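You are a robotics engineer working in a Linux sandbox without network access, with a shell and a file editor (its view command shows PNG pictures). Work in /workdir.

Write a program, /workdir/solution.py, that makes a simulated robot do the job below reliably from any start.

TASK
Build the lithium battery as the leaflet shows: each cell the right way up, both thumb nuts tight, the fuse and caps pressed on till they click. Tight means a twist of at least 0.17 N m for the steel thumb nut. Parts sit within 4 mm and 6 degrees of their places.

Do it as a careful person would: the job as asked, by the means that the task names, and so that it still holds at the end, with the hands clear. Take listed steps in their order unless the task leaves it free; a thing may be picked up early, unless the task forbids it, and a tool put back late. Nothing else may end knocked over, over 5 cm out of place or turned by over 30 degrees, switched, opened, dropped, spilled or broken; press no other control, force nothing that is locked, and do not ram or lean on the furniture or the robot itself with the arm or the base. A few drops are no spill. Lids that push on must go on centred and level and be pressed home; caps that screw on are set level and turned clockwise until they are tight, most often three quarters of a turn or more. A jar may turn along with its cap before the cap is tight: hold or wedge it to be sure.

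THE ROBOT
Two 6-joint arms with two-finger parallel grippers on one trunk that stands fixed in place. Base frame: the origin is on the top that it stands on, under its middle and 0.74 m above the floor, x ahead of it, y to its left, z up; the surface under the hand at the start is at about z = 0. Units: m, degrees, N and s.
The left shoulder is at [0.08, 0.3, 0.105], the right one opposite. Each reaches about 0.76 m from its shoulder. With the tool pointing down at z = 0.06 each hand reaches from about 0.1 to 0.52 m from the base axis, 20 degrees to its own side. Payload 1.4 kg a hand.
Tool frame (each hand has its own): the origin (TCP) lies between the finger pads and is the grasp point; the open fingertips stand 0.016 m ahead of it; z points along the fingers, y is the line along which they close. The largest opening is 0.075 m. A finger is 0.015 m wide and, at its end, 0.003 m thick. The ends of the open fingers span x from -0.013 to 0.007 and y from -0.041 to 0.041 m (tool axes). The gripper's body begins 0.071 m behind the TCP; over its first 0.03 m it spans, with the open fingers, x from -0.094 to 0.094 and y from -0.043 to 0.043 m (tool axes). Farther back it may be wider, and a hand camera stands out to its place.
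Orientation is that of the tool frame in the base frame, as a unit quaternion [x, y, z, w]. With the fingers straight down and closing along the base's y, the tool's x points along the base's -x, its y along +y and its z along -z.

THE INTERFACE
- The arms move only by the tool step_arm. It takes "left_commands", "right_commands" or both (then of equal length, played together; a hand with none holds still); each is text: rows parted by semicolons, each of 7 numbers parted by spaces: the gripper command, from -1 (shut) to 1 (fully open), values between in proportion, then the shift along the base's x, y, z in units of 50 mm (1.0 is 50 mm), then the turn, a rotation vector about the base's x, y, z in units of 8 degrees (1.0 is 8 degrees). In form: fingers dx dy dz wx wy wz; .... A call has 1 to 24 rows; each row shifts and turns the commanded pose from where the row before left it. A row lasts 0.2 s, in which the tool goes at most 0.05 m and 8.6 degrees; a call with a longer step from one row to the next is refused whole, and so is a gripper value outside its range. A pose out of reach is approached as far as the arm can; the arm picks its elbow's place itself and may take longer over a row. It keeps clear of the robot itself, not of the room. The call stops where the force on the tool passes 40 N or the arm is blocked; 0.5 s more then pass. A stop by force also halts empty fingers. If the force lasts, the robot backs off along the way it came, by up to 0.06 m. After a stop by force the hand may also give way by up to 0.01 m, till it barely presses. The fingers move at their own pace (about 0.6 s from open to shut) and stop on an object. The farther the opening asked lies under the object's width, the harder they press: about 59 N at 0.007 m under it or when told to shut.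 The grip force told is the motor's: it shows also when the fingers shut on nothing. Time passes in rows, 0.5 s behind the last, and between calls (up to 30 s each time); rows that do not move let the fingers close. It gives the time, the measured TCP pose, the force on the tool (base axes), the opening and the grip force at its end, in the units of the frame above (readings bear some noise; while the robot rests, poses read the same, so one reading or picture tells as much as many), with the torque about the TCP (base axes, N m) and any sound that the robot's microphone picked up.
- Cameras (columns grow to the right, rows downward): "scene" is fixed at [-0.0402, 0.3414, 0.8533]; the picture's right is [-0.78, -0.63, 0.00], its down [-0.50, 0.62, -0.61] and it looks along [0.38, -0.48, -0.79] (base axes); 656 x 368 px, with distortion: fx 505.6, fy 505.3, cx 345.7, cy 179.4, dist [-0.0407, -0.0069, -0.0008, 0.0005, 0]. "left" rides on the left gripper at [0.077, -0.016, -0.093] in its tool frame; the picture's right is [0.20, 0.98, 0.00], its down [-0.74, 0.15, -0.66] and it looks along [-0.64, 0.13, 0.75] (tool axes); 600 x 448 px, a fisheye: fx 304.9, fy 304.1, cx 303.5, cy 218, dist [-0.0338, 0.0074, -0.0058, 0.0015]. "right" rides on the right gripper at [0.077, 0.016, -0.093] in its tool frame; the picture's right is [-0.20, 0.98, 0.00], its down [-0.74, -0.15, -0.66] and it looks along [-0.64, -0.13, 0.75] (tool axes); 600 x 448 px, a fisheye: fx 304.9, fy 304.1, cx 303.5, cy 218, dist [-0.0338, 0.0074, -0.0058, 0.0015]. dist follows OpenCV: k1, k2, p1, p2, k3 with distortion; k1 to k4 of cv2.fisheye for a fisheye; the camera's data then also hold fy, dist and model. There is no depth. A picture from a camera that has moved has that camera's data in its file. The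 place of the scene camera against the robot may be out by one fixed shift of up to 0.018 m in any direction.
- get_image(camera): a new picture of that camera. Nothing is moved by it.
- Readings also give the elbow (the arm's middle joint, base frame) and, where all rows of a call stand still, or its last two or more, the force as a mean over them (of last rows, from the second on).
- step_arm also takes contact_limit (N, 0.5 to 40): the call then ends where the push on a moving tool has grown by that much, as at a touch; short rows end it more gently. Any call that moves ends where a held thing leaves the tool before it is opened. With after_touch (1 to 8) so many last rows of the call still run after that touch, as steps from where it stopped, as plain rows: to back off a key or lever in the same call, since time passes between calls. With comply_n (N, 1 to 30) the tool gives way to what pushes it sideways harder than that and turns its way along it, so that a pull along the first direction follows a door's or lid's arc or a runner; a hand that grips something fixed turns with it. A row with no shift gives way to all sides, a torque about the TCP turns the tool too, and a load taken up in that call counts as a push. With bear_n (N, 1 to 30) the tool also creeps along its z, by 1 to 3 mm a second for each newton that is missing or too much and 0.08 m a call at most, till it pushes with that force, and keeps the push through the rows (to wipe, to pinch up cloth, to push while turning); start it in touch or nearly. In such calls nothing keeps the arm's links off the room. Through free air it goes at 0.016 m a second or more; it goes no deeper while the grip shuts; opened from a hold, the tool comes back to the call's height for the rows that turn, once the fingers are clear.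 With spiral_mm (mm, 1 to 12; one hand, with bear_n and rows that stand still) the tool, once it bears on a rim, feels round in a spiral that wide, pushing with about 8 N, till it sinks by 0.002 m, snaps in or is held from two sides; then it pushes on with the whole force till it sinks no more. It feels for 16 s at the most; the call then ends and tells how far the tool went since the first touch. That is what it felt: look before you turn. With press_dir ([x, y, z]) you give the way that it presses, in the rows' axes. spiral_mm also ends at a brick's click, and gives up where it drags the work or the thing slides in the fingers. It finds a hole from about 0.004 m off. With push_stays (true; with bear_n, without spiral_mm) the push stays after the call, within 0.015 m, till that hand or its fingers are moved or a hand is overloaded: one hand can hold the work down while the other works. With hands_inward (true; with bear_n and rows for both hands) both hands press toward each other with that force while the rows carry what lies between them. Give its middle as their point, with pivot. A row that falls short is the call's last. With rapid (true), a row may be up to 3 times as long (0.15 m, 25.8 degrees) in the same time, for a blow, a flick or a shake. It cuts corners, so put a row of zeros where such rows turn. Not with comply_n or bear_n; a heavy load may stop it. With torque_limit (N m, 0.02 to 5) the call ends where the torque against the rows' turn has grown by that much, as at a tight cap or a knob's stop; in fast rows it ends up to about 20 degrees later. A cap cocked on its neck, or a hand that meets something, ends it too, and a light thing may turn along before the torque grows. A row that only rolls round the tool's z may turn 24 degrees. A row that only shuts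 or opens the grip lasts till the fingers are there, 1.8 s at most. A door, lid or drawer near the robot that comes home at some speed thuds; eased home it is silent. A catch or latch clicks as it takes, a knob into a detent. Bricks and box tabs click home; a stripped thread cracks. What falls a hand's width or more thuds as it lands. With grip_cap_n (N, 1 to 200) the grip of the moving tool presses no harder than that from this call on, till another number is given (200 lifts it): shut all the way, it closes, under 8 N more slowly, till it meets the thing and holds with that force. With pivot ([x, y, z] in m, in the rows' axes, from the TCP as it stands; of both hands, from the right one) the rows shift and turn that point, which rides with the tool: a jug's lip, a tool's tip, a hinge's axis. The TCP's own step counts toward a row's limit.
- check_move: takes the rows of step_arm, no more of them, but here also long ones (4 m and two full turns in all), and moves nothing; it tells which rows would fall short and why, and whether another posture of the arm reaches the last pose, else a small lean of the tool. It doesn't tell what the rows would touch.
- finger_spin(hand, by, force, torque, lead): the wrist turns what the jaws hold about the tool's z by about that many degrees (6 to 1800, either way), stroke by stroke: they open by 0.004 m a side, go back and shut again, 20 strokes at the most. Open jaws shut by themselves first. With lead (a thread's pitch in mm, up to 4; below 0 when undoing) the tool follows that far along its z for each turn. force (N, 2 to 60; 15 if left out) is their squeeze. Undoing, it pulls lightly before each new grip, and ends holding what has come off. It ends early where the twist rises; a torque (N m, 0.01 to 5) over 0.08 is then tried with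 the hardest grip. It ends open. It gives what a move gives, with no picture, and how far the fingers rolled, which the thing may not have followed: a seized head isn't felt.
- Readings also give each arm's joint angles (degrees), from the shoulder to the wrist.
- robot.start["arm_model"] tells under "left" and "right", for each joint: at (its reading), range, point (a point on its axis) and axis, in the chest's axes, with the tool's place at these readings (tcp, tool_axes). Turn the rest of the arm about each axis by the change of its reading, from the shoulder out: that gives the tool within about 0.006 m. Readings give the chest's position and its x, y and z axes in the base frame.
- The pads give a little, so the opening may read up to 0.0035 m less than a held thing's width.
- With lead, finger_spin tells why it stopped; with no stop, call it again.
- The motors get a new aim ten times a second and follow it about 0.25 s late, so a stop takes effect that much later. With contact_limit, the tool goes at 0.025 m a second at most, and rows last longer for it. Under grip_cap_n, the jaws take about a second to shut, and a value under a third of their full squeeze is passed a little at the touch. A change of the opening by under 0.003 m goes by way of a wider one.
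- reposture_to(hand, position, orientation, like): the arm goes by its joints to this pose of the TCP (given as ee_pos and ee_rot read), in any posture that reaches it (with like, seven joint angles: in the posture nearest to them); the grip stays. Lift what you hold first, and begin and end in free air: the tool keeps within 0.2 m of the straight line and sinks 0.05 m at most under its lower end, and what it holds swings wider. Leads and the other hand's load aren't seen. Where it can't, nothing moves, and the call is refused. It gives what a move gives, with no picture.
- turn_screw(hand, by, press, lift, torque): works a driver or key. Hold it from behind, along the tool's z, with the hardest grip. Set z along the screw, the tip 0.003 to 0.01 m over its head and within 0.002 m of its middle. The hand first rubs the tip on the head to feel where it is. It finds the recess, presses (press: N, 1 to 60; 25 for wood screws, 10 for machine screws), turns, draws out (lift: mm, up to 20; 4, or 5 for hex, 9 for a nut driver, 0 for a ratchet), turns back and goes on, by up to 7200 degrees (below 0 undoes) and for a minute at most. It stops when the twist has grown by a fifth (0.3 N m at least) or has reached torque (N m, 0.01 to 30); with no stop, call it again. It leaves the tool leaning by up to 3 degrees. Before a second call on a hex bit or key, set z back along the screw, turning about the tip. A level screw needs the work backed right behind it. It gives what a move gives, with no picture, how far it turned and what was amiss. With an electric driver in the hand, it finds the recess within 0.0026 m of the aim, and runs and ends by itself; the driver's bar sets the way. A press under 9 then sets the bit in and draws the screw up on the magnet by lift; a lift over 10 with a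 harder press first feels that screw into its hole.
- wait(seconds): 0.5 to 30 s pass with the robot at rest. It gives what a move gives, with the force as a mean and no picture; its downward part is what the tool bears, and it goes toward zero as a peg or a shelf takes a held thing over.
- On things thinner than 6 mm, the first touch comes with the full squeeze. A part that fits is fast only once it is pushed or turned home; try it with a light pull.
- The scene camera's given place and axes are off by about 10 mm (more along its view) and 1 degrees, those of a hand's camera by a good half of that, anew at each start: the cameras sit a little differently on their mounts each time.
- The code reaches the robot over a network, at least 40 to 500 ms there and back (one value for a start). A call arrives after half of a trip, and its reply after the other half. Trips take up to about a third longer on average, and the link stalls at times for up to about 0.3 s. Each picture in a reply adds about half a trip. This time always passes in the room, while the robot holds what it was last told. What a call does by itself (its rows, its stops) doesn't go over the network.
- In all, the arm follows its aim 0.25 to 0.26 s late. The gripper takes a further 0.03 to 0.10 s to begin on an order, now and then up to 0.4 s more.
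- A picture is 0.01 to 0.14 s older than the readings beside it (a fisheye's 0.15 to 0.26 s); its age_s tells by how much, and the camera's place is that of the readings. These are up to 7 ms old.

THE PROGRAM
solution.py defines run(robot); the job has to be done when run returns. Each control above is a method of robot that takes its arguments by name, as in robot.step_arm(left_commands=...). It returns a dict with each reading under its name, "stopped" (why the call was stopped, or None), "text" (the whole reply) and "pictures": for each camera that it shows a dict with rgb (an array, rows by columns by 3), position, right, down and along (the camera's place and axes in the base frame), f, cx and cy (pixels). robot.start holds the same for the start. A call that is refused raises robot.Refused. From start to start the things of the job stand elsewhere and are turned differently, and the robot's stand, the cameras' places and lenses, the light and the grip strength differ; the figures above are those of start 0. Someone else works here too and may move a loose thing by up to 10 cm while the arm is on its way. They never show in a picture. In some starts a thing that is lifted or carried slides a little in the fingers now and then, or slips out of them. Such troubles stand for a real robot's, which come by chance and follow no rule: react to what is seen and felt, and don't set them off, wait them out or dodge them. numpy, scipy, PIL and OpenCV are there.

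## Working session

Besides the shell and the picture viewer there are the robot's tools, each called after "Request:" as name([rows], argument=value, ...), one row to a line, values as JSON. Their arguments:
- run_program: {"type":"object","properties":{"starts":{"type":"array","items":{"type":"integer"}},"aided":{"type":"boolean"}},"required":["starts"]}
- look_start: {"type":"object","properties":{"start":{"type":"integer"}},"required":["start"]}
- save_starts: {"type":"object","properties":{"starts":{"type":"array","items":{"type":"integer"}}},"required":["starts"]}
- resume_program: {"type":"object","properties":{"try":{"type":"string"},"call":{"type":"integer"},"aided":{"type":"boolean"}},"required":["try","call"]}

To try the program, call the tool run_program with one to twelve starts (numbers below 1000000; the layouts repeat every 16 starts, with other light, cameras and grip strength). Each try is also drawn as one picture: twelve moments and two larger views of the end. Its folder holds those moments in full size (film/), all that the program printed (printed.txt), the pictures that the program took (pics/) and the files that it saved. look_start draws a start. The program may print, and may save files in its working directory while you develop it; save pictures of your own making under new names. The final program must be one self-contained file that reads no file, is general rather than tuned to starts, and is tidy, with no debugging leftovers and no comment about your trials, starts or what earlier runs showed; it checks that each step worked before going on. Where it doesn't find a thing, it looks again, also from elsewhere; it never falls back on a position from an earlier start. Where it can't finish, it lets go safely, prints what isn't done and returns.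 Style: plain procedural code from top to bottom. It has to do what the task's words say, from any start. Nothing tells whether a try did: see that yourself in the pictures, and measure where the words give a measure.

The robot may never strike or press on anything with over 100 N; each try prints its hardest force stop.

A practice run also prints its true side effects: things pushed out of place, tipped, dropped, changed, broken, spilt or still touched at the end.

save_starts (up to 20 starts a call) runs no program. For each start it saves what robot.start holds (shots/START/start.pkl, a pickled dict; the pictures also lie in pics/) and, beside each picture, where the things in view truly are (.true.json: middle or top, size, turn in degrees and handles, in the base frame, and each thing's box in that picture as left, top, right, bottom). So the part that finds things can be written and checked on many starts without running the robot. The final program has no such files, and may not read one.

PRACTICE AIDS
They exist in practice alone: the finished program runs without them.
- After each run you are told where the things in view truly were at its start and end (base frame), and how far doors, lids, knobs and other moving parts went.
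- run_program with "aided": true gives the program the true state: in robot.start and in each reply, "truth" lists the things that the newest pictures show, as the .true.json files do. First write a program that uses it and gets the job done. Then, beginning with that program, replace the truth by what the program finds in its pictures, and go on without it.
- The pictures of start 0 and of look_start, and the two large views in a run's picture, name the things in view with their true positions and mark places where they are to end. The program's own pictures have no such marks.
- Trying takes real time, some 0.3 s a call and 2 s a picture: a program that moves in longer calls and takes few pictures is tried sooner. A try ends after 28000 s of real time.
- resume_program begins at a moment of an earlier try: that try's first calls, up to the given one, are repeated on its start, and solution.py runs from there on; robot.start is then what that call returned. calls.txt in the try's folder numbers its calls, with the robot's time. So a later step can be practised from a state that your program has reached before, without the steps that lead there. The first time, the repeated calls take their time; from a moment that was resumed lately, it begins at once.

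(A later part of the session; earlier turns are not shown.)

```bash
cd /workdir; ls; wc -l src/*.py; ls dev; cat dev/full.py; cat dev/hook.py; cat dev/mk.py
```

```text
dev
pics
runs
shots
solution.py
src
start0
v
   131 src/1_geometry.py
   231 src/2_shapes.py
   242 src/3_vision.py
    64 src/4_calib.py
   206 src/5_find.py
   139 src/6_motion.py
   270 src/7_plan.py
    95 src/8_survey.py
   189 src/90_track.py
   268 src/91_handle.py
   120 src/92_nuts.py
   221 src/93_task.py
  2176 total
base.py
dims.py
e1.py
e10.py
e11.py
e2.py
e3.py
e4.py
e5.py
e6.py
e7.py
e8.py
e9.py
f1.py
f2.py
fit0.py
full.py
hook.py
kin.py
lg.sh
lib.py
map.py
mk.py
moved.py
multi.py
pl.py
redo.py
sheet.py
sl.py
sl2.py
src_039
src_041
st.py
sub.py
t1.py
t10.py
t11.py
t2.py
t3.py
t4.py
t5.py
t6.py
t7.py
t8.py
t9.py
vw.py
x0.py
z1.py
z2.py
VERB=[1]
def spy(name,level,fmt):
    f=globals()[name]
    def g(*a,**k):
        r=f(*a,**k)
        if VERB[0]>=level: print('  '*level+name,fmt(r,*a,**k),'@%d'%CALLS[0])
        return r
    globals()[name]=g
spy('sight',3,lambda r,v,p,*a,**k:'%s %s s%.2f n%d'%(p['kind'],show(inv(p['pose'])@r[0]),r[1],r[2]))
spy('height_over',2,lambda r,p,A,s:'%.1f %s'%(r,show(inv(A['pose']@s)@p['pose'])));spy('sight_stack',3,lambda r,*a:'%s %s'%(r,show(part_of('holder')['pose'])));spy('glance',1,lambda r,*a:r)
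spy('pick',1,lambda r,robot,p,w:'%s %s %s c%.2f tilt%.0f w%.1f %s'%(r,p['kind'],w['arm'],w['cost'],np.arcsin(w['grasp'][2,0])/DEG,ARMS[w['arm']]['opening'],show(p['in hand']@w['grasp']) if r else ''))
for n in('approach','enter','push_home','leave','set_down'): spy(n,1,lambda r,*a:r)
def F(robot,arm): return np.array(robot.last[arm+'_contact_force'])
def xfetch(robot,p,seats):
    A=part_of(FITS[p['kind']][0]);up=FITS[p['kind']][1]+8
    G=[at(*A['pose'][:2,3],A['seat'][2,3],yaw_of(A['pose']))@s for s in seats];w=plan(p,G,up)
    if not w or w['cost']>1.7:
        r=plan_relay(p,G,up);print('relay',w and w['cost'],r and r['cost'])
        if r and (not w or r['cost']+.3<w['cost']): assert pick(robot,p,r);set_down(robot,r['arm'],r['end']);w=plan(p,G,up)
    k=np.argmin([apart(g,w['end']) for g in G]);seat=seats[k]@inv(G[k])@w['end']
    assert pick(robot,p,w);assert approach(robot,w['arm'],A,seat);p['to']=seat;p['arm']=w['arm'];mark('hover '+p['kind'])
    return w['arm'],A,seat
def xall(robot,p,seats):
    a=xfetch(robot,p,seats);assert enter(robot,*a);assert push_home(robot,*a);leave(robot,*a);mark('placed '+p['kind'])
spy('gauge',1,lambda r,robot,arm,g:'%s %s'%(r,show(ARMS[arm]['held']['in hand'])[:3]))
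spy('next_aim',2,lambda r,m,c:r if m else '')
for n in('search','free_hand','reach_for','tighten'): spy(n,1,lambda r,*a:r)
spy('run_nut',1,lambda r,robot,n,s,a:'%s %s %.1f range %.0f'%(r,s['arm'],a/TURN,(s['last']-s['first'])/DEG))
spy('survey',1,lambda r,*a:'%s %s'%(r,[(p['kind'],*p['pose'][:2,3].round().astype(int).tolist()) for p in PARTS]))
_bi=build_in
def build_in(robot,kind,seat):
    mark('begin '+kind);LIMIT[0]=CALLS[0]+420;return _bi(robot,kind,seat)
_fa=fasten
def fasten(*a):
    mark('fasten');LIMIT[0]=CALLS[0]+500;return _fa(*a)
spy('swing_to',2,lambda r,robot,n,s,a,*x,**k:'%.0f->%.0f T%.2f'%(a/DEG,angle_of(n,s)/DEG,r[s['arm']+'_wrist_torque'][2]) if k else '-')
_nu=nudge;_wa=watch
def watch(robot,arm,anchor,insist=False):
    r=_wa(robot,arm,anchor,insist);p=ARMS[arm]['held']
    if not r: print('    watch False holds',holds(arm),'@%d'%CALLS[0])
    elif SEAT: print('      off',show(inv(anchor['pose']@SEAT[0])@p['pose']),'F',np.array(robot.last[arm+'_contact_force']),'@%d'%CALLS[0])
    return r
SEAT=[];_pi=put_in
def put_in(robot,arm,seat):
    SEAT[:]=[seat];mark('put '+ARMS[arm]['held']['kind']);return _pi(robot,arm,seat)
_sl=sight_load
def sight_load(view,fresh=False):
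    p=ARMS[view['arm']]['held'];b=p['in hand'];r=_sl(view,fresh)
    if not fresh and p['in hand'] is not b: print('    SLID',show(inv(b)@p['in hand']),'z%.0f'%p['pose'][2,3],'@%d'%CALLS[0])
    return r
def dev(robot):
    VERB[0]=2;main(robot);mark('end')
# ---- development hooks (not part of the final program)
import builtins
OUT=[]
def print(*a,**k): OUT.append(' '.join(map(str,a)))
import pickle,copy,time,base64,zlib,traceback
np.set_printoptions(suppress=True,linewidth=220,precision=1)
LIMIT=[1e9];TAIL=4;LOG=[];CALLS=[0];NP=[0];T0=time.time()
def show(M):
    v=untwist(M);return np.r_[v[:3],v[3:]/DEG]
class Wrap:
    def __init__(s,r): s.r=r;s.start=r.start;s.Refused=r.Refused
    def __getattr__(s,n):
        def f(**k):
            assert CALLS[0]<LIMIT[0],'dev limit'
            r=getattr(s.r,n)(**k);CALLS[0]+=1
            if n=='get_image': NP[0]+=1;s.pic=r['pictures'][k['camera']]
            else:
                s.last=r
                if r.get('stopped'): print('  STOP@%d'%CALLS[0],r['stopped'])
                for l in r['text'].split('\n'):
                    if not l.startswith(('t:','left','right','chest','stop')) and l.strip(): print('  TEXT@%d'%CALLS[0],l[:300])
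            return r
        return f
def state(): return copy.deepcopy(dict(ARMS=ARMS,PARTS=PARTS,ROOM=ROOM,BARE=BARE_BENCH,FAILED=FAILED,calls=CALLS[0]))
_look=look
def look(robot,arm):
    import sys
    v=_look(robot,arm);p=dict(robot.pic);p['rgb']=cv2.imencode('.png',p['rgb'])[1]
    LOG.append(dict(tag=sys._getframe(1).f_code.co_name,arm=arm,pic=p,state=state()));return v
def mark(tag):
    LOG.append(dict(tag=tag,state=state()));print('# %s call %d pic %d t %.0f cpu %.0f'%(tag,CALLS[0],sum('pic' in e for e in LOG),time.time()-T0,time.process_time()))
def run(robot):
    w=Wrap(robot)
    try:
        if 'STATE' in globals():
            s=pickle.loads(zlib.decompress(base64.b64decode(STATE)));ARMS.update(s['ARMS']);PARTS[:]=s['PARTS'];[p.setdefault('moves',0) for p in PARTS];ROOM.update(s['ROOM']);CALLS[0]=s['calls'];BARE_BENCH[:]=s.get('BARE',BENCH);FAILED[:]=s.get('FAILED',[])
            for a in ARMS.values(): a.setdefault('aim',a['joints']+PLAY*a['heading'])
        dev(w)
    except Exception: print(traceback.format_exc()[-1500:])
    open('out.txt','w').write('\n'.join(OUT)+'\n');builtins.print('\n'.join(l[:200] for l in OUT[-TAIL:]))
    pickle.dump(LOG,open('log.pkl','wb'))
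# mk.py exp.py [run tag [k]]: solution.py = src + hooks + experiment (+ state at a mark of an earlier run)
import sys,glob,pickle,base64,zlib
src=''.join(open(f).read() for f in sorted(glob.glob('/workdir/src/[0-9]*.py')))
if len(sys.argv)>1:
    src=src.replace('def run(robot)','def main(robot)')+'\n'+open('/workdir/dev/hook.py').read()+'\n'+open(sys.argv[1]).read()
    if len(sys.argv)>2:
        L=[e for e in pickle.load(open(glob.glob('/workdir/runs/%s*'%sys.argv[2])[0]+'/log.pkl','rb')) if e['tag']==sys.argv[3]]
        s=L[int(sys.argv[4]) if len(sys.argv)>4 else 0]['state'];print('resume at call',s['calls'])
        src+='\nSTATE=%r\n'%base64.b64encode(zlib.compress(pickle.dumps(s)))
open('/workdir/solution.py','w').write(src)
```

```bash
cd /workdir; cat src/1_geometry.py src/2_shapes.py
```

```text
"""Builds the lithium battery of the leaflet.

Every part is found by fitting its shape to the edges in a hand camera's picture. The same fit
tells how a part sits in the fingers and where its seat is, so that each part is steered in by
sight and then checked. Lengths are in mm and angles in radians; a pose is a 4 x 4 matrix.
"""
import itertools

import cv2
import numpy as np
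from numpy.linalg import inv, norm
from scipy.optimize import least_squares
from scipy.spatial import ConvexHull
from scipy.spatial.transform import Rotation

DEG = np.pi / 180


# ---------------------------------------------------------------- poses

def twist(values):
    """The pose with the shift values[:3] and the rotation vector values[3:]."""
    pose = np.eye(4)
    pose[:3, :3] = cv2.Rodrigues(np.array(values[3:], float))[0]
    pose[:3, 3] = values[:3]
    return pose


def untwist(pose):
    axis = (pose - pose.T)[[2, 0, 1], [1, 2, 0]]
    return np.concatenate([pose[:3, 3], axis * np.arctan2(norm(axis), pose.trace() - 2) / (norm(axis) + 1e-15)])


def at(x=0.0, y=0.0, z=0.0, yaw=0.0):
    return twist([x, y, z, 0, 0, yaw])


def turn(x=0.0, y=0.0, z=0.0):
    return twist([0, 0, 0, x, y, z])


def carry(pose, points):
    return np.asarray(points, float) @ pose[:3, :3].T + pose[:3, 3]


def yaw_of(pose):
    return np.arctan2(pose[1, 0], pose[0, 0])


def upright(pose):
    return pose[2, 2] > 0.85


def level(pose):
    return at(*pose[:3, 3], yaw_of(pose))


def apart(first, second):
    """The level distance between two poses."""
    return norm(first[:2, 3] - second[:2, 3])


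# ---------------------------------------------------------------- arms

SIDE = {'left': 1, 'right': -1}
UPPER_ARM, FOREARM, WRIST, HAND, CRANK, FOREARM_BEND = 264.0, 252.2, 74.0, 166.3, 44.0, 13.76 * DEG
LOWEST = np.array([-148, -88, 20, -88, -88, -118]) * DEG
HIGHEST = np.array([148, 118, 175, 88, 88, 118]) * DEG
DOWN = turn(y=np.pi)
OPEN = 75.0
GIVEN_MOUNT = {'right': twist([77.5, 16.1, -93.5, -29.51 * DEG, -36.21 * DEG, 96.79 * DEG])}
GIVEN_MOUNT['left'] = np.diag([1, -1, 1, 1]) @ GIVEN_MOUNT['right'] @ np.diag([-1, 1, 1, 1])

# For each arm: its calibration, its last command and reading, and what it holds.
ARMS = {}


def foot(arm):
    return np.array([60.0, 300.0 * SIDE[arm], 105.0])


def remoteness(pose):
    """How far a pose is from the nearer arm."""
    return min(norm(pose[:2, 3] - foot(arm)[:2]) for arm in SIDE)


def forward(arm, joints):
    """The tool's pose at six joint angles."""
    pose = at(*foot(arm), joints[0]) @ twist([20, 0, 0, 0, joints[1], 0])
    pose = pose @ twist([0, 0, UPPER_ARM, 0, joints[2] - FOREARM_BEND, 0])
    pose = pose @ twist([0, 0, FOREARM, 0, joints[3] + FOREARM_BEND, 0])
    return pose @ twist([0, 0, WRIST, joints[4], 0, 0]) @ turn(z=joints[5]) @ at(CRANK, 0, HAND)


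def inverse(arm, pose):
    """The joint angles for a tool pose; out of reach, those of the stretched arm."""
    wrist = carry(pose, [-CRANK, 0, -HAND]) - foot(arm)
    swing = np.arctan2(wrist[1], wrist[0])
    axes = turn(z=-swing)[:3, :3] @ pose[:3, :3]
    pitch = np.arctan2(axes[0, 2], axes[2, 2]) % (2 * np.pi)
    out = np.hypot(wrist[0], wrist[1]) - 20 - WRIST * np.sin(pitch)
    up = wrist[2] - WRIST * np.cos(pitch)
    elbow = np.arccos(np.clip((out ** 2 + up ** 2 - UPPER_ARM ** 2 - FOREARM ** 2) / (2 * UPPER_ARM * FOREARM), -1, 1))
    shoulder = np.arctan2(out, up) - np.arctan2(FOREARM * np.sin(elbow), UPPER_ARM + FOREARM * np.cos(elbow))
    elbow += FOREARM_BEND
    return np.array([swing, shoulder, elbow, pitch - shoulder - elbow,
                     -np.arcsin(np.clip(axes[1, 2], -1, 1)), np.arctan2(axes[1, 0], axes[1, 1])])


def joint_errors(errors, joints):
    """True minus read joint angles: a fixed offset each, and the sag under the arm's weight."""
    wrist = 0.14 * np.sin(joints[1:4].sum())
    elbow = wrist + 0.48 * np.sin(joints[1] + joints[2] - FOREARM_BEND)
    shoulder = elbow + 0.79 * np.sin(joints[1])
    return errors[:6] + [0, errors[6] * shoulder, errors[7] * elbow, 0, 0, 0]


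def tool_at(arm, joints):
    """Where the tool truly is when the joints read so."""
    return forward(arm, joints + joint_errors(ARMS[arm]['errors'], joints))


def joints_for(arm, pose):
    """What the joints read when the tool truly has this pose."""
    joints = inverse(arm, pose)
    return joints - joint_errors(ARMS[arm]['errors'], joints)


def leeway(joints):
    return min((joints - LOWEST).min(), (HIGHEST - joints).min())


# ---------------------------------------------------------------- shapes
# A part is a list of upright prisms (round?, x, y, width, depth, bottom, top, colour); a prism
# without colour is a hole. X runs from the battery's plus end to its minus end and Y from its
# marked side to its back.

def block(x, y, width, depth, bottom, top, colour=None):
    return False, x, y, width, depth, bottom, top, colour


def disc(x, y, radius, bottom, top, colour=None):
    return True, x, y, 2 * radius, 2 * radius, bottom, top, colour


def cell(upper, lower):
    return [disc(0, 0, 16, 61.7, 69.5, upper), disc(0, 0, 16, 8.6, 61.7, 'teal'), disc(0, 0, 16, 0.5, 8.6, lower),
            disc(0, 0, 7, 69.5, 70, 'steel')]


def terminal(colour):
    return [block(0, 0, 22, 62, 0, 2.4, 'orange'), disc(0, -12, 6.95, 2.4, 24.8, colour), disc(0, -12, 3.85, 24.8, 37.6, 'steel')]


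def cap(colour):
    return [disc(0, 0, 10.35, 0.4, 16.1, colour), disc(0, 0, 8.65, 16.1, 17.9, colour), disc(0, 0, 4.5, 0.4, 13)]


COLOURS = ('unseen', 'black', 'bench', 'grey', 'teal', 'green', 'red', 'orange', 'yellow', 'steel')
COLUMNS, ROWS, RODS = (-54, -18, 18, 54), (-22, 22), (-86, 86)
SHAPES = {
    'holder': [block(0, 0, 194.1, 94.7, 0, 26, 'black')] + [disc(x, 0, 3, 26, 113, 'steel') for x in RODS]
              + [disc(x, y, 16.55, 6, 26) for x in COLUMNS for y in ROWS],
    'plus cell': cell('red', 'black'),
    'minus cell': cell('black', 'red'),
    'frame': [block(0, 0, 195.3, 95.5, 0, 9, 'orange'), block(0, 0, 60, 64, 0, 9), block(-54, 0, 24, 64, 0, 9),
              block(54, 0, 24, 64, 0, 9)] + [disc(x, 0, 4, 0, 9) for x in RODS],
    'red link': terminal('red'),
    'black link': terminal('black'),
    'wide link': [block(0, 0, 58, 62, 0, 2.4, 'orange'), block(0, 0, 40, 26, 2.4, 4, 'green'),
                  block(0, 0, 27.5, 15.5, 4, 16.6, 'black')],
    'cover': [block(0, 0, 195.5, 95.6, 0, 14.7, 'grey'), block(0, 23.7, 51.3, 11.8, 14.7, 30.4, 'grey'),
              block(0, -20, 27.7, 22.6, 14.7, 22.6, 'black'), block(0, -20, 23.2, 18.2, 14.7, 22.6)]
             + [disc(x, -12, 9.45, 0, 14.7) for x in (-54, 54)] + [disc(x, 0, 3.95, 0, 14.7) for x in RODS],
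    'nut': [disc(0, 0, 11.7, 5.3, 17, 'steel'), disc(0, 0, 6.2, 0, 5.3, 'steel'), disc(0, 0, 3.75, 0, 17)],
    'fuse': [block(0, 0, 21.5, 16.5, 1.5, 27, 'yellow'), block(0, 0, 18.4, 12.2, 27, 27.1, 'grey')],
    'red cap': cap('red'),
    'black cap': cap('black'),
    # The rough outline of the finished work, to keep clear of.
    'battery': [block(0, 0, 196, 96, 0, 100, 'grey'), block(0, 0, 196, 60, 100, 118, 'grey')],
}
# Parts too small for their size in a picture to tell how far away they are.
SMALL = ('nut', 'fuse', 'red cap', 'black cap')
# How a part can lie once it has fallen over: how far it then leans and to which of its own sides, in degrees.
FALLS = {'plus cell': [(90, 0), (180, 0)], 'red link': [(100, 0), (100, 180), (113, -90), (138, 90)],
         'nut': [(44, 0), (90, 0), (180, 0)], 'fuse': [(90, 0), (90, 90), (180, 0)], 'red cap': [(90, 0), (180, 0)]}
FALLS.update({'minus cell': FALLS['plus cell'], 'black link': FALLS['red link'], 'black cap': FALLS['red cap']})
# The turn about its upright axis after which a part looks the same; 0 for a round part.
PERIOD = dict.fromkeys(SHAPES, 0.0)
PERIOD.update(dict.fromkeys(['holder', 'frame', 'wide link', 'fuse'], np.pi))
PERIOD.update(dict.fromkeys(['red link', 'black link', 'cover'], 2 * np.pi))
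# A finger's sections along the tool's z: (z, least x, greatest x, thickness).
FINGER = ((16, -6.5, 7.3, 2.6), (-13, -26.6, 8.5, 6.8), (-48, -50.5, 9.5, 20.3), (-71, -66, 10, 26))
PALM, CAMERA, WRIST_BODY = block(-42, 0, 104, 112, -110, -58), block(45, 0, 118, 72, -128, -86), block(-44, 0, 70, 70, -230, -110)


def line(start, end, step=3.5):
    """Samples along an edge: rows of a point and the edge's direction."""
    start, span = np.array(start, float), np.subtract(end, start)
    count = max(2, round(norm(span) / step))
    shares = 0.03 + 0.94 * (np.arange(count) + 0.5) / count
    return np.hstack([start + shares[:, None] * span, np.tile(span / norm(span), (count, 1))])


def corners(prism, z):
    is_round, x, y, width, depth = prism[:5]
    if is_round:
        angles = np.arange(16) * np.pi / 8
        return np.c_[x + width / 2 * np.cos(angles), y + width / 2 * np.sin(angles), np.full(16, z)]
    return np.array([[x + i * width / 2, y + j * depth / 2, z] for i, j in ((-1, -1), (1, -1), (1, 1), (-1, 1))])


def outline(prism, z):
    is_round, x, y, width, depth = prism[:5]
    if is_round:
        angles = np.linspace(0, 2 * np.pi, int(12 + width / 2), endpoint=False)
        cos, sin = np.cos(angles), np.sin(angles)
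        return np.c_[x + width / 2 * cos, y + width / 2 * sin, z + 0 * cos, -sin, cos, 0 * cos]
    points = corners(prism, z)
    return np.vstack([line(points[i - 1], points[i], 1.8 + width / 80) for i in range(4)])


def level_edges(shape):
    """The outlines of the tops and of those bottoms that stand out; the thin rods show neither."""
    edges = []
    for prism in (prism for prism in shape if prism[3] > 6):
        edges.append(outline(prism, prism[6]))
        merged = any(other[6:] == (prism[5], prism[7]) and other[3] >= prism[3] for other in shape)
        if not merged and (prism[7] or shape[0][3] < 30):
            edges.append(outline(prism, prism[5]))
    return np.vstack(edges)


def upright_edges(shape, eye):
    """The corners of the blocks and the contours of the discs, as seen from the eye."""
    edges = []
    for prism in shape:
        is_round, x, y, width, _, bottom, top, colour = prism
        if not colour or top - bottom < 5:
            continue
        feet = corners(prism, 0)
        if is_round:
            aside = np.arccos(min(1.0, width / 2 / np.hypot(eye[0] - x, eye[1] - y)))
            angles = np.arctan2(eye[1] - y, eye[0] - x) + np.array([-aside, aside])
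            feet = np.c_[x + width / 2 * np.cos(angles), y + width / 2 * np.sin(angles), [0, 0]]
        edges += [line(point + [0, 0, bottom + 1], point + [0, 0, top - 1]) for point in feet]
    return np.vstack(edges)


def finger_edges():
    edges = []
    for side, (near, far) in itertools.product((-1, 1), zip(FINGER[:2], FINGER[1:3])):
        edges.append(line(*[(high, side * (OPEN / 2 + thick), z) for z, _, high, thick in (near, far)], 2.5))
        edges.append(line(*[(low, side * OPEN / 2, z) for z, low, _, _ in (near, far)], 2.5))
        if near is FINGER[0]:
            edges.append(line((near[1], side * OPEN / 2, near[0]), (near[2], side * OPEN / 2, near[0]), 1.5))
    return np.vstack(edges)


def level_grid(xs, ys, z):
    return np.stack(np.broadcast_arrays(xs[:, None], ys[None, :], z), axis=-1)


def gap(prism, points):
    """How far the points lie outside the prism's outline, seen from above."""
    offsets = np.abs(points[..., :2] - prism[1:3])
    if prism[0]:
        return norm(offsets, axis=-1) - prism[3] / 2
    return (offsets - np.divide(prism[3:5], 2)).max(axis=-1)


def on_top(shape, prism, points):
    """Which points lie on the bare top of one of a shape's prisms."""
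    return np.all([gap(prism, points) < -0.5]
                  + [gap(other, points) > 0.5 for other in shape if other is not prism and other[5] <= prism[6] <= other[6]
                     and (not other[7] or other[6] > prism[6])], axis=0)


def skin(shape):
    """Points on a shape's faces, the same drawn in a little from the contours, and their colours."""
    points, inner, colours = [], [], []
    for prism in (prism for prism in shape if prism[7]):
        _, x, y, width, depth, bottom, top, colour = prism
        step = 2 + width / 100
        grid = level_grid(x + np.arange(1 - width / 2, width / 2, step), y + np.arange(1 - depth / 2, depth / 2, step), top)
        under = grid[gap(prism, grid) < -0.5] - [0, 0, top - bottom]
        sides = [outline(prism, z)[:, :3] for z in np.linspace(bottom + 1, top - 1, int((top - bottom) / 3.5) + 1)]
        points.append(np.vstack([grid[on_top(shape, prism, grid)]] + sides * (top - bottom > 3)
                                + [under] * (bottom < 6 and shape[0][3] < 40)))
        inner.append(points[-1] - (points[-1] - [x, y, 0]) * [3 / width, 3 / depth, 0])
        colours += [COLOURS.index(colour)] * len(points[-1])
    return np.vstack(points), np.vstack(inner), np.array(colours)


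def core(kind):
    """The bulkiest of a part's prisms."""
    return max((prism for prism in SHAPES[kind] if prism[7]), key=lambda prism: prism[3] * prism[4] * (prism[6] - prism[5]))


def middle_of(kind, pose):
    _, x, y, _, _, bottom, top, _ = core(kind)
    return carry(pose, [x, y, (bottom + top) / 2])


def lying(kind, lean, side):
    """The pose of a part that touches the bench with its middle over the origin and leans along x with this side down."""
    pose = turn(y=lean) @ at(yaw=-side)
    return at(*-middle_of(kind, pose)[:2], -carry(pose, HULLS[kind])[:, 2].min()) @ pose


def faces(points):
    """The planes (normal, offset) that bound the points' convex hull."""
    return np.unique(ConvexHull(points).equations.round(5), axis=0)


def prism_faces(prism):
    return faces(np.vstack([corners(prism, prism[5]), corners(prism, prism[6])]))


def finger_faces(side, near, far):
    return faces([(x, side * y, z) for z, low, high, thick in (near, far) for x in (low, high) for y in (0, thick)])


EDGES = {kind: level_edges(shape) for kind, shape in SHAPES.items()}
EDGES['plus cell'] = EDGES['minus cell'] = np.vstack([outline(disc(0, 0, radius, z, z), z) for radius, z in (
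    (15.8, 0.8), (16, 8.6), (16, 61.7), (15.5, 69.8), (6.85, 70))])
HULLS = {kind: np.vstack([corners(prism, z) for prism in shape for z in prism[5:7]]) for kind, shape in SHAPES.items()}
SKINS = {kind: skin(shape) for kind, shape in SHAPES.items()}
SOLIDS = {kind: [prism_faces(prism) for prism in shape if prism[7]] for kind, shape in SHAPES.items()}
SOLIDS['plus cell'] = SOLIDS['minus cell'] = [prism_faces(disc(0, 0, 16, 0.5, 69.8))]
SOLIDS['frame'] = ([prism_faces(block(0, y, 195.3, 15.8, 0, 9)) for y in (-39.9, 39.9)]
                   + [prism_faces(block(side * x, 0, width, 70, 0, 9)) for side in (-1, 1) for x, width in ((36, 12), (81.8, 31.6))])
FINGER_SOLIDS = [(side, finger_faces(side, near, far)) for side in (-1, 1) for near, far in zip(FINGER, FINGER[1:])]
BODY_SOLIDS = [prism_faces(prism) for prism in (PALM, WRIST_BODY, CAMERA)]
FINGER_EDGES = finger_edges()


def solids_of(kind, pose):
    back = inv(pose)
    return [planes @ back for planes in SOLIDS[kind]]


def hand_solids(tool, opening):
    """The fingers, the palm, the wrist and, last, the camera."""
    back = inv(tool)
    fingers = [planes @ at(y=-side * opening / 2) for side, planes in FINGER_SOLIDS]
    return [planes @ back for planes in fingers + BODY_SOLIDS]


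def entry(planes, eye, points, grown=0.0):
    """The share of the way from the eye to each point at which a solid is met; inf for a miss."""
    height = planes[:, :3] @ eye + planes[:, 3] - grown
    slope = (points - eye) @ planes[:, :3].T
    share = -height / np.where(np.abs(slope) < 1e-9, 1e-9, slope)
    enters = np.where(slope < -1e-9, share, 0).max(axis=1)
    leaves = np.where(slope < -1e-9, np.inf, share).min(axis=1)
    return np.where(enters < leaves, enters, np.inf)


def hidden(solids, eye, points, grown):
    return np.any([entry(planes, eye, points, grown) < 1 for planes in solids] + [np.zeros(len(points))], axis=0)
```

```bash
cd /workdir; cat src/3_vision.py src/4_calib.py
```

```text
# ---------------------------------------------------------------- pictures

# Hues as (log red / green, log blue / green) against the bench's wood, which evens out the light.
HUES = (('bench', 0, 0), ('bench', 0.08, -0.15), ('bench', -0.08, 0.12), ('grey', -0.42, 0.78), ('grey', -0.28, 0.48),
        ('teal', -1.3, 0.62), ('teal', -2.2, 0.72), ('green', -1.2, -0.05), ('green', -2.1, -0.3),
        ('red', 0.8, 0.6), ('red', 1.3, 0.15), ('red', 2.1, 0.3), ('orange', 0.32, -0.22), ('orange', 0.7, -0.8),
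        ('orange', 0.95, -1.8), ('yellow', -0.05, -0.8), ('yellow', 0.1, -1.9))
HUE_STEPS = np.arange(-3, 3, 0.04)
HUE_CHART = np.array([COLOURS.index(hue[0]) for hue in HUES], np.uint8)[
    np.argmin([np.hypot(HUE_STEPS[:, None] - red, HUE_STEPS - blue) for _, red, blue in HUES], axis=0)]
# How well a seen colour fits an expected one: sheen makes black look grey, and steel mirrors the bench.
ALSO_SEEN_AS = {('black', 'grey'): 0.45, ('grey', 'black'): 0.3, ('steel', 'grey'): 1, ('steel', 'black'): 0.4,
                ('steel', 'bench'): 0.45}
LIKENESS = np.array([[ALSO_SEEN_AS.get((wanted, seen), wanted == seen) for seen in COLOURS] for wanted in COLOURS], np.float32)
BENCH = (80, 560), (-640, 360)


def project(view, points):
    """The pixels at which points of the base frame are seen."""
    local = carry(inv(view['tool'] @ view['mount']), points)
    radius = np.hypot(local[..., 0], local[..., 1]) + 1e-9
    angle = np.arctan2(radius, local[..., 2])
    bent = angle * np.polyval([*view['dist'][::-1], 1], np.minimum(angle, 1.3) ** 2)
    return local[..., :2] * (bent / radius)[..., None] * view['focal'] + view['centre']


def points_at(view, pixels, depth):
    """The points, at this depth before the camera, that are seen at these pixels."""
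    flat = cv2.fisheye.undistortPoints(((pixels - view['centre']) / view['focal'])[:, None], np.eye(3), np.array(view['dist']))
    return carry(view['tool'] @ view['mount'], depth * np.c_[flat[:, 0], np.ones(len(flat))])


def eye_of(view):
    return (view['tool'] @ view['mount'])[:3, 3]


def in_picture(view, pixels):
    size = view['light'].shape[1::-1]
    return np.all((pixels > 4) & (pixels < np.subtract(size, 5)), axis=-1) & (norm(pixels - view['centre'], axis=-1) < 298)


def in_sight(view, points, grown=1.0):
    """Which points lie in the picture and not behind the hand."""
    hand = hand_solids(view['tool'], view['opening'])[:-2]
    return in_picture(view, project(view, points)) & ~hidden(hand, eye_of(view), points, grown)


def sample(image, pixels, mode=cv2.INTER_LINEAR):
    return cv2.remap(image, np.atleast_2d(pixels[..., 0]).astype(np.float32),
                     np.atleast_2d(pixels[..., 1]).astype(np.float32), mode, borderMode=cv2.BORDER_REPLICATE)


def make_view(arm, picture, opening):
    given = np.eye(4)
    given[:3] = np.array([picture['right'], picture['down'], picture['along'], np.multiply(picture['position'], 1000)]).T
    joints = inverse(arm, given @ inv(GIVEN_MOUNT[arm]))
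    light = cv2.GaussianBlur((picture['rgb'].astype(np.float32) / 255 + 0.01) ** 2.2, (0, 0), 0.6)
    return {'arm': arm, 'joints': joints, 'tool': tool_at(arm, joints), 'mount': ARMS[arm]['mount'],
            'opening': opening, 'light': light, 'dist': picture['dist'],
            'focal': np.array([picture['f'], picture['fy']]), 'centre': np.array([picture['cx'], picture['cy']])}


def colours_of(view):
    """The picture as numbers of COLOURS."""
    if 'colours' not in view:
        points = level_grid(np.arange(*BENCH[0], 6), np.arange(*BENCH[1], 6), 0).reshape(-1, 3)
        seen = np.log(sample(view['light'], project(view, points[in_sight(view, points, 5)]))[0])
        warm = seen[(np.abs(seen[:, 0] - seen[:, 1] - 0.46) < 0.35) & (np.abs(seen[:, 2] - seen[:, 1] + 0.77) < 0.3)]
        if len(warm) > 100:
            ARMS[view['arm']]['wood'] = np.exp(np.median(warm, axis=0))
        logs = np.log(view['light'] / ARMS[view['arm']]['wood'] + [0.007, 0.01, 0.022])
        steps = np.clip((logs[..., ::2] - logs[..., 1:2] + 3) / 0.04, 0, len(HUE_STEPS) - 1).astype(int)
        colours = HUE_CHART[steps[..., 0], steps[..., 1]]
        dark = np.where(colours == COLOURS.index('grey'), logs[..., 1] < -0.9, logs.max(axis=2) < -2.3)
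        colours[dark] = COLOURS.index('black')
        view['colours'] = colours * open_pixels(view)
    return view['colours']


def open_pixels(view):
    """Which pixels show the room rather than the hand or the lens's rim."""
    height, width = view['light'].shape[:2]
    pixels = level_grid(np.arange(1.5, width, 4), np.arange(1.5, height, 4), 0)[..., :2].reshape(-1, 2)
    coarse = in_sight(view, points_at(view, pixels, 200), 1.5).reshape(width // 4, height // 4).T
    return coarse.repeat(4, axis=0).repeat(4, axis=1)


def colours_at(view, points):
    return sample(colours_of(view), project(view, points), cv2.INTER_NEAREST)


# ---------------------------------------------------------------- fitting shapes to edges

def nearest_edges(view, pixels, normals, reach):
    """How far along its normal the likeliest edge lies from each pixel, and how clear it is (0 to 1)."""
    if not len(pixels):
        return np.zeros((2, 0))
    steps = np.arange(-reach - 1, reach + 1.01, 0.25)
    across = pixels[:, None] + steps[:, None] * normals[:, None]
    along = normals[:, None, ::-1] * [-1, 1]
    profile = sum(sample(view['light'], across + k * along, cv2.INTER_CUBIC) for k in (-1, 0, 1)) / 3
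    slope = norm(profile[:, 4:] - profile[:, :-4], axis=2)
    contrast = slope * 0.4 / np.sqrt(np.maximum(profile[:, 2:-2].mean(axis=2), 0) + 0.01)
    peaks = (slope[:, 1:-1] >= slope[:, :-2]) & (slope[:, 1:-1] > slope[:, 2:])
    merit = peaks * np.minimum(contrast, 0.05 + 0.2 * contrast)[:, 1:-1] * np.exp(-(steps[3:-3] / reach) ** 2)
    rows, best = np.arange(len(pixels)), merit.argmax(axis=1) + 1
    before, peak, after = (slope[rows, best + k] for k in (-1, 0, 1))
    offsets = steps[best + 2] + 0.25 * np.clip(0.5 * (before - after) / (before - 2 * peak + after - 1e-9), -1, 1)
    return offsets, np.clip(contrast[rows, best] / 0.03 - 0.25, 0, 1) * (merit.max(axis=1) > 0)


def visible_edges(view, kind, pose, others, riders=()):
    """The edges, in its own frame, that the camera sees of a shape and of the parts (kind, pose on it) that it bears."""
    if kind == 'fingers':
        return FINGER_EDGES
    eye, edges, solids = eye_of(view), [], []
    for piece, within in [(kind, np.eye(4)), *riders]:
        own = np.vstack([EDGES[piece], upright_edges(SHAPES[piece], carry(inv(pose @ within), eye))])
        edges.append(np.hstack([carry(within, own[:, :3]), own[:, 3:] @ within[:3, :3].T]))
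        solids += solids_of(piece, within)
    edges = np.vstack(edges)
    edges = edges[~hidden(solids, carry(inv(pose), eye), edges[:, :3], -0.4)]
    points = carry(pose, edges[:, :3])
    return edges[in_sight(view, points) & ~hidden(others, eye, points, 0.8)]


def in_pixels(view, pose, edges):
    """Where the edges of a shape in this pose are seen, and their normals there."""
    pixels = project(view, carry(pose, edges[:, :3]))
    tangents = project(view, carry(pose, edges[:, :3] + 0.1 * edges[:, 3:])) - pixels
    return pixels, tangents[:, ::-1] * [1, -1] / (norm(tangents, axis=1)[:, None] + 1e-9)


def found_edges(offsets, clear):
    return np.sqrt(clear) * np.exp(-(offsets / 0.8) ** 2)


def fit(view, kind, pose, spread, others=(), reaches=(7, 4, 2.5, 1.5), axes=None, riders=()):
    """Moves a shape onto the picture's edges, by about the spread (along and about its own or the given axes).

    Returns the pose, the share of its visible edges that the picture shows, and their number.
    """
    axes = pose if axes is None else axes
    change, stiffness, within = np.zeros(6), 1 / np.square(spread), inv(axes) @ pose
    for reach in reaches:
        now = axes @ twist(change) @ within
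        edges = visible_edges(view, kind, now, others, riders)
        if len(edges) < 10:
            return pose, 0.0, 0
        pixels, normals = in_pixels(view, now, edges)
        offsets, clear = nearest_edges(view, pixels, normals, reach)
        nudged = np.array([carry(axes @ twist(change + 1e-4 * unit) @ within, edges[:, :3]) for unit in np.eye(6)])
        slopes = ((project(view, nudged) - pixels) * normals).sum(axis=2) / 1e-4
        step = np.zeros(6)
        for width in np.array([1.0, 0.5, 0.3, 0.2, 0.2]) * reach:
            weighted = slopes * clear / (1 + ((offsets - step @ slopes) / width) ** 2) ** 2 / 0.5 ** 2
            step = np.linalg.solve(weighted @ slopes.T + np.diag(stiffness), weighted @ offsets - stiffness * change)
        change += step
    return axes @ twist(change) @ within, found_edges(offsets - step @ slopes, clear).mean(), len(edges)


def agreement(view, kind, pose, others):
    """How well a part's edges and the picture's edges round about account for each other (0 to 1)."""
    if 'ridges' not in view:
        ridges = cv2.Canny(np.uint8(250 * np.sqrt(view['light'])), 45, 90, L2gradient=True) * open_pixels(view)
        view['ridges'] = np.argwhere(ridges)[:, ::-1]
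    edges = visible_edges(view, kind, pose, others)
    if len(edges) < 10:
        return 0.0
    pixels, normals = in_pixels(view, pose, edges)
    middle, spacing = pixels.mean(axis=0), 1 + 2.5 * view['focal'][0] / norm(eye_of(view) - pose[:3, 3])
    ridges = view['ridges'][norm(view['ridges'] - middle, axis=1) < 1.5 * norm(pixels - middle, axis=1).max()]
    if len(ridges) < 10:
        return 0.0
    offsets = ridges[~hidden(others, eye_of(view), points_at(view, ridges, 600), 2), None] - pixels
    own = (np.abs((offsets * normals).sum(axis=2)) < 1.3) & (norm(offsets, axis=2) < spacing)
    crowding = (norm(pixels[:, None] - pixels, axis=2) < spacing).sum(axis=1)
    support = np.average(found_edges(*nearest_edges(view, pixels, normals, 1.5)), weights=1 / crowding)
    return np.sqrt(support * own.any(axis=1).sum() / (len(own) + 5))


def colour_match(view, kind, pose, others=()):
    """How well the picture has the part's colours where it should (0 to 1), and how much of the part it shows."""
    points, inner, colours = (values[::1 + len(values) // 500] for values in SKINS[kind])
    facing = ~hidden(SOLIDS[kind], carry(inv(pose), eye_of(view)), points, -0.4)
    points, colours = carry(pose, inner[facing]), colours[facing]
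    seen = colours_at(view, points)[0]
    shown = (seen > 0) & ~hidden(others, eye_of(view), points, 0)
    if shown.sum() < 10:
        return 0.0, 0.0
    counts = np.bincount(colours[shown])
    matches = np.bincount(colours[shown], LIKENESS[colours, seen][shown]) / np.maximum(counts, 1)
    return np.exp(np.average(np.log(0.1 + 0.9 * matches), weights=np.sqrt(counts))), shown.mean()


# ---------------------------------------------------------------- finding parts

def evidence(views, prism, xs, ys, height):
    """Maps from -1 to 1: that a place lies on the prism's top, and that it lies beside the prism."""
    likeness = LIKENESS[COLOURS.index(prism[7])]
    on, beside, count = np.zeros((3, len(xs), len(ys)), np.float32)
    for view in views:
        top, bottom = (colours_at(view, level_grid(xs, ys, height + z)) for z in (prism[6], prism[5]))
        weight = (top > 0) / (1 + np.hypot(xs[:, None] - eye_of(view)[0], ys - eye_of(view)[1]) / 150) ** 2
        on += weight * (2 * likeness[top] - 1)
        beside += weight * np.where((likeness[top] == 1) & (likeness[bottom] == 1), -1, 1)
        count += weight
    return on / (count + 0.01), beside / (count + 0.01)


def guesses(views, kind, area, count, height=0):
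    """The likeliest poses of a part that stands at this height, by the colours of its tops."""
    shape = SHAPES[kind]
    size = np.hypot(*shape[0][3:5]) / 2 + 6
    step = 1.2 + size / 30
    edge = int(size / step)
    xs, ys = (np.arange(low - size, high + size, step) for low, high in area)
    offsets = step * np.arange(-edge, edge + 1)
    yaws = np.arange(0, PERIOD[kind] + 1e-6, 2.5 * step / size)
    scores, total = np.zeros((len(yaws), len(xs), len(ys)), np.float32), 0
    for prism in shape:
        if not prism[7] or prism[3] < size / 2 - 7 or not on_top(shape, prism, level_grid(offsets, offsets, 0)).any():
            continue
        on, beside = evidence(views, prism, xs, ys, height)
        total += prism[3]
        for score, yaw in zip(scores, yaws):
            local = carry(turn(z=-yaw), level_grid(offsets, offsets, 0))
            top, outside = on_top(shape, prism, local), gap(prism, local)
            ring = (outside > 1) & (outside < 3 + 2 * step)
            for hole in (other for other in shape if not other[7] and other[5] == 0):
                ring |= (gap(hole, local) < -1) & (outside < 0)
            score += prism[3] * (cv2.filter2D(on, -1, top / max(top.sum(), 1)) + cv2.filter2D(beside, -1, ring / ring.sum()))
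    best = scores.max(axis=0)[edge:-edge, edge:-edge] / total
    peaks = np.argwhere((best >= cv2.dilate(best, np.ones((7, 7)))) & (best > 0.7))
    return [at(xs[i], ys[j], height, yaws[scores[:, i, j].argmax()])
            for i, j in peaks[np.argsort(-best[tuple(peaks.T)])][:count] + edge]


def around(pose, radius):
    return [(centre - radius, centre + radius) for centre in pose[:2, 3]]


# ---------------------------------------------------------------- calibration

LANDMARKS = ('holder', 'frame', 'cover')
ERROR_SPREAD = np.array([1.5, 1.5, 2, 2.5, 2.5, 2.5, 0.7, 0.7]) * DEG
MOUNT_SPREAD = np.array([5, 5, 5, 0.4 * DEG, 0.4 * DEG, 0.4 * DEG])
LOOSE = np.array([20, 20, 20, 4 * DEG, 4 * DEG, 10 * DEG])


def fit_mount(view):
    """Where the camera sits on the hand, from the open fingers' outline; None if that isn't seen."""
    camera, given = view['tool'] @ view['mount'], GIVEN_MOUNT[view['arm']]
    starts = [camera @ inv(given) @ at(*shift) for shift in itertools.product((-9, -3, 3, 9), repeat=3)]
    tool, support, _ = max((fit(view, 'fingers', start, MOUNT_SPREAD) for start in starts), key=lambda found: found[1])
    tool, support, _ = fit(view, 'fingers', camera @ inv(given) @ at(*(given @ inv(camera) @ tool)[:3, 3]), MOUNT_SPREAD, (), (4, 2, 1.5))
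    return inv(tool) @ camera if support > 0.58 else None


def sight_landmarks(view, earlier):
    """The poses of the big parts as the camera sees them, whatever the errors of the arm."""
    sightings = {}
    for kind in LANDMARKS:
        known = [other['tool'] @ other['mount'] @ other['sightings'][kind] for other in earlier if kind in other['sightings']]
        area = around(known[-1], 60) if known else BENCH
        starts = [pose @ at(yaw=yaw) for pose in guesses([view], kind, area, 3) for yaw in (0, np.pi)[:1 + (kind == 'cover')]]
        fits = [fit(view, kind, start, LOOSE, (), (14, 10, 7, 4, 2.5, 1.5)) for start in starts]
        pose, support, count = max(fits, key=lambda found: found[1], default=(None, 0, 0))
        if support > 0.55 and count > 0.4 * len(EDGES[kind]) and colour_match(view, kind, pose)[0] > 0.6:
            sightings[kind] = inv(view['tool'] @ view['mount']) @ pose
    return sightings


def like(pose, model, period):
    """Of the poses in which a part looks the same, the one that is turned most like the model."""
    off = yaw_of(inv(pose) @ model)
    return pose @ at(yaw=period * round(off / period) if period else off)


def calibrate(views):
    """Fits the joints' errors and the cameras' mounts so that all views agree on the big parts."""
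    marks = {}
    for view in views:
        for kind, seen in view['sightings'].items():
            pose = view['tool'] @ view['mount'] @ seen
            marks.setdefault(kind, [pose[0, 3], pose[1, 3], yaw_of(pose)])

    def misfits(values):
        for arm, own in zip(SIDE, values[:28].reshape(2, 14)):
            ARMS[arm].update(errors=own[:8] * ERROR_SPREAD, mount=GIVEN_MOUNT[arm] @ twist(own[8:] * MOUNT_SPREAD))
        places = dict(zip(marks, np.reshape(list(marks.values()), (-1, 3)) + values[28:].reshape(-1, 3) * [1, 1, DEG]))
        rows = []
        for view in views:
            view.update(tool=tool_at(view['arm'], view['joints']), mount=ARMS[view['arm']]['mount'])
            if view['fitted mount'] is not None:
                rows.append(untwist(view['mount'] @ inv(view['fitted mount'])) / [0.5, 0.5, 0.5, 0.01, 0.01, 0.01])
            for kind, seen in view['sightings'].items():
                x, y, yaw = places[kind]
                pose = like(view['tool'] @ view['mount'] @ seen, at(x, y, 0, yaw), PERIOD[kind])
                rows.append(untwist(at(yaw=-yaw) @ at(-x, -y) @ pose) / [1, 1, 1, 0.006, 0.006, 0.005])
        rows = np.ravel(rows)
        return np.concatenate([values[:28], rows / (1 + (rows / 3) ** 2) ** 0.25])

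    return misfits(least_squares(misfits, np.zeros(28 + 3 * len(marks)), max_nfev=8).x)
```

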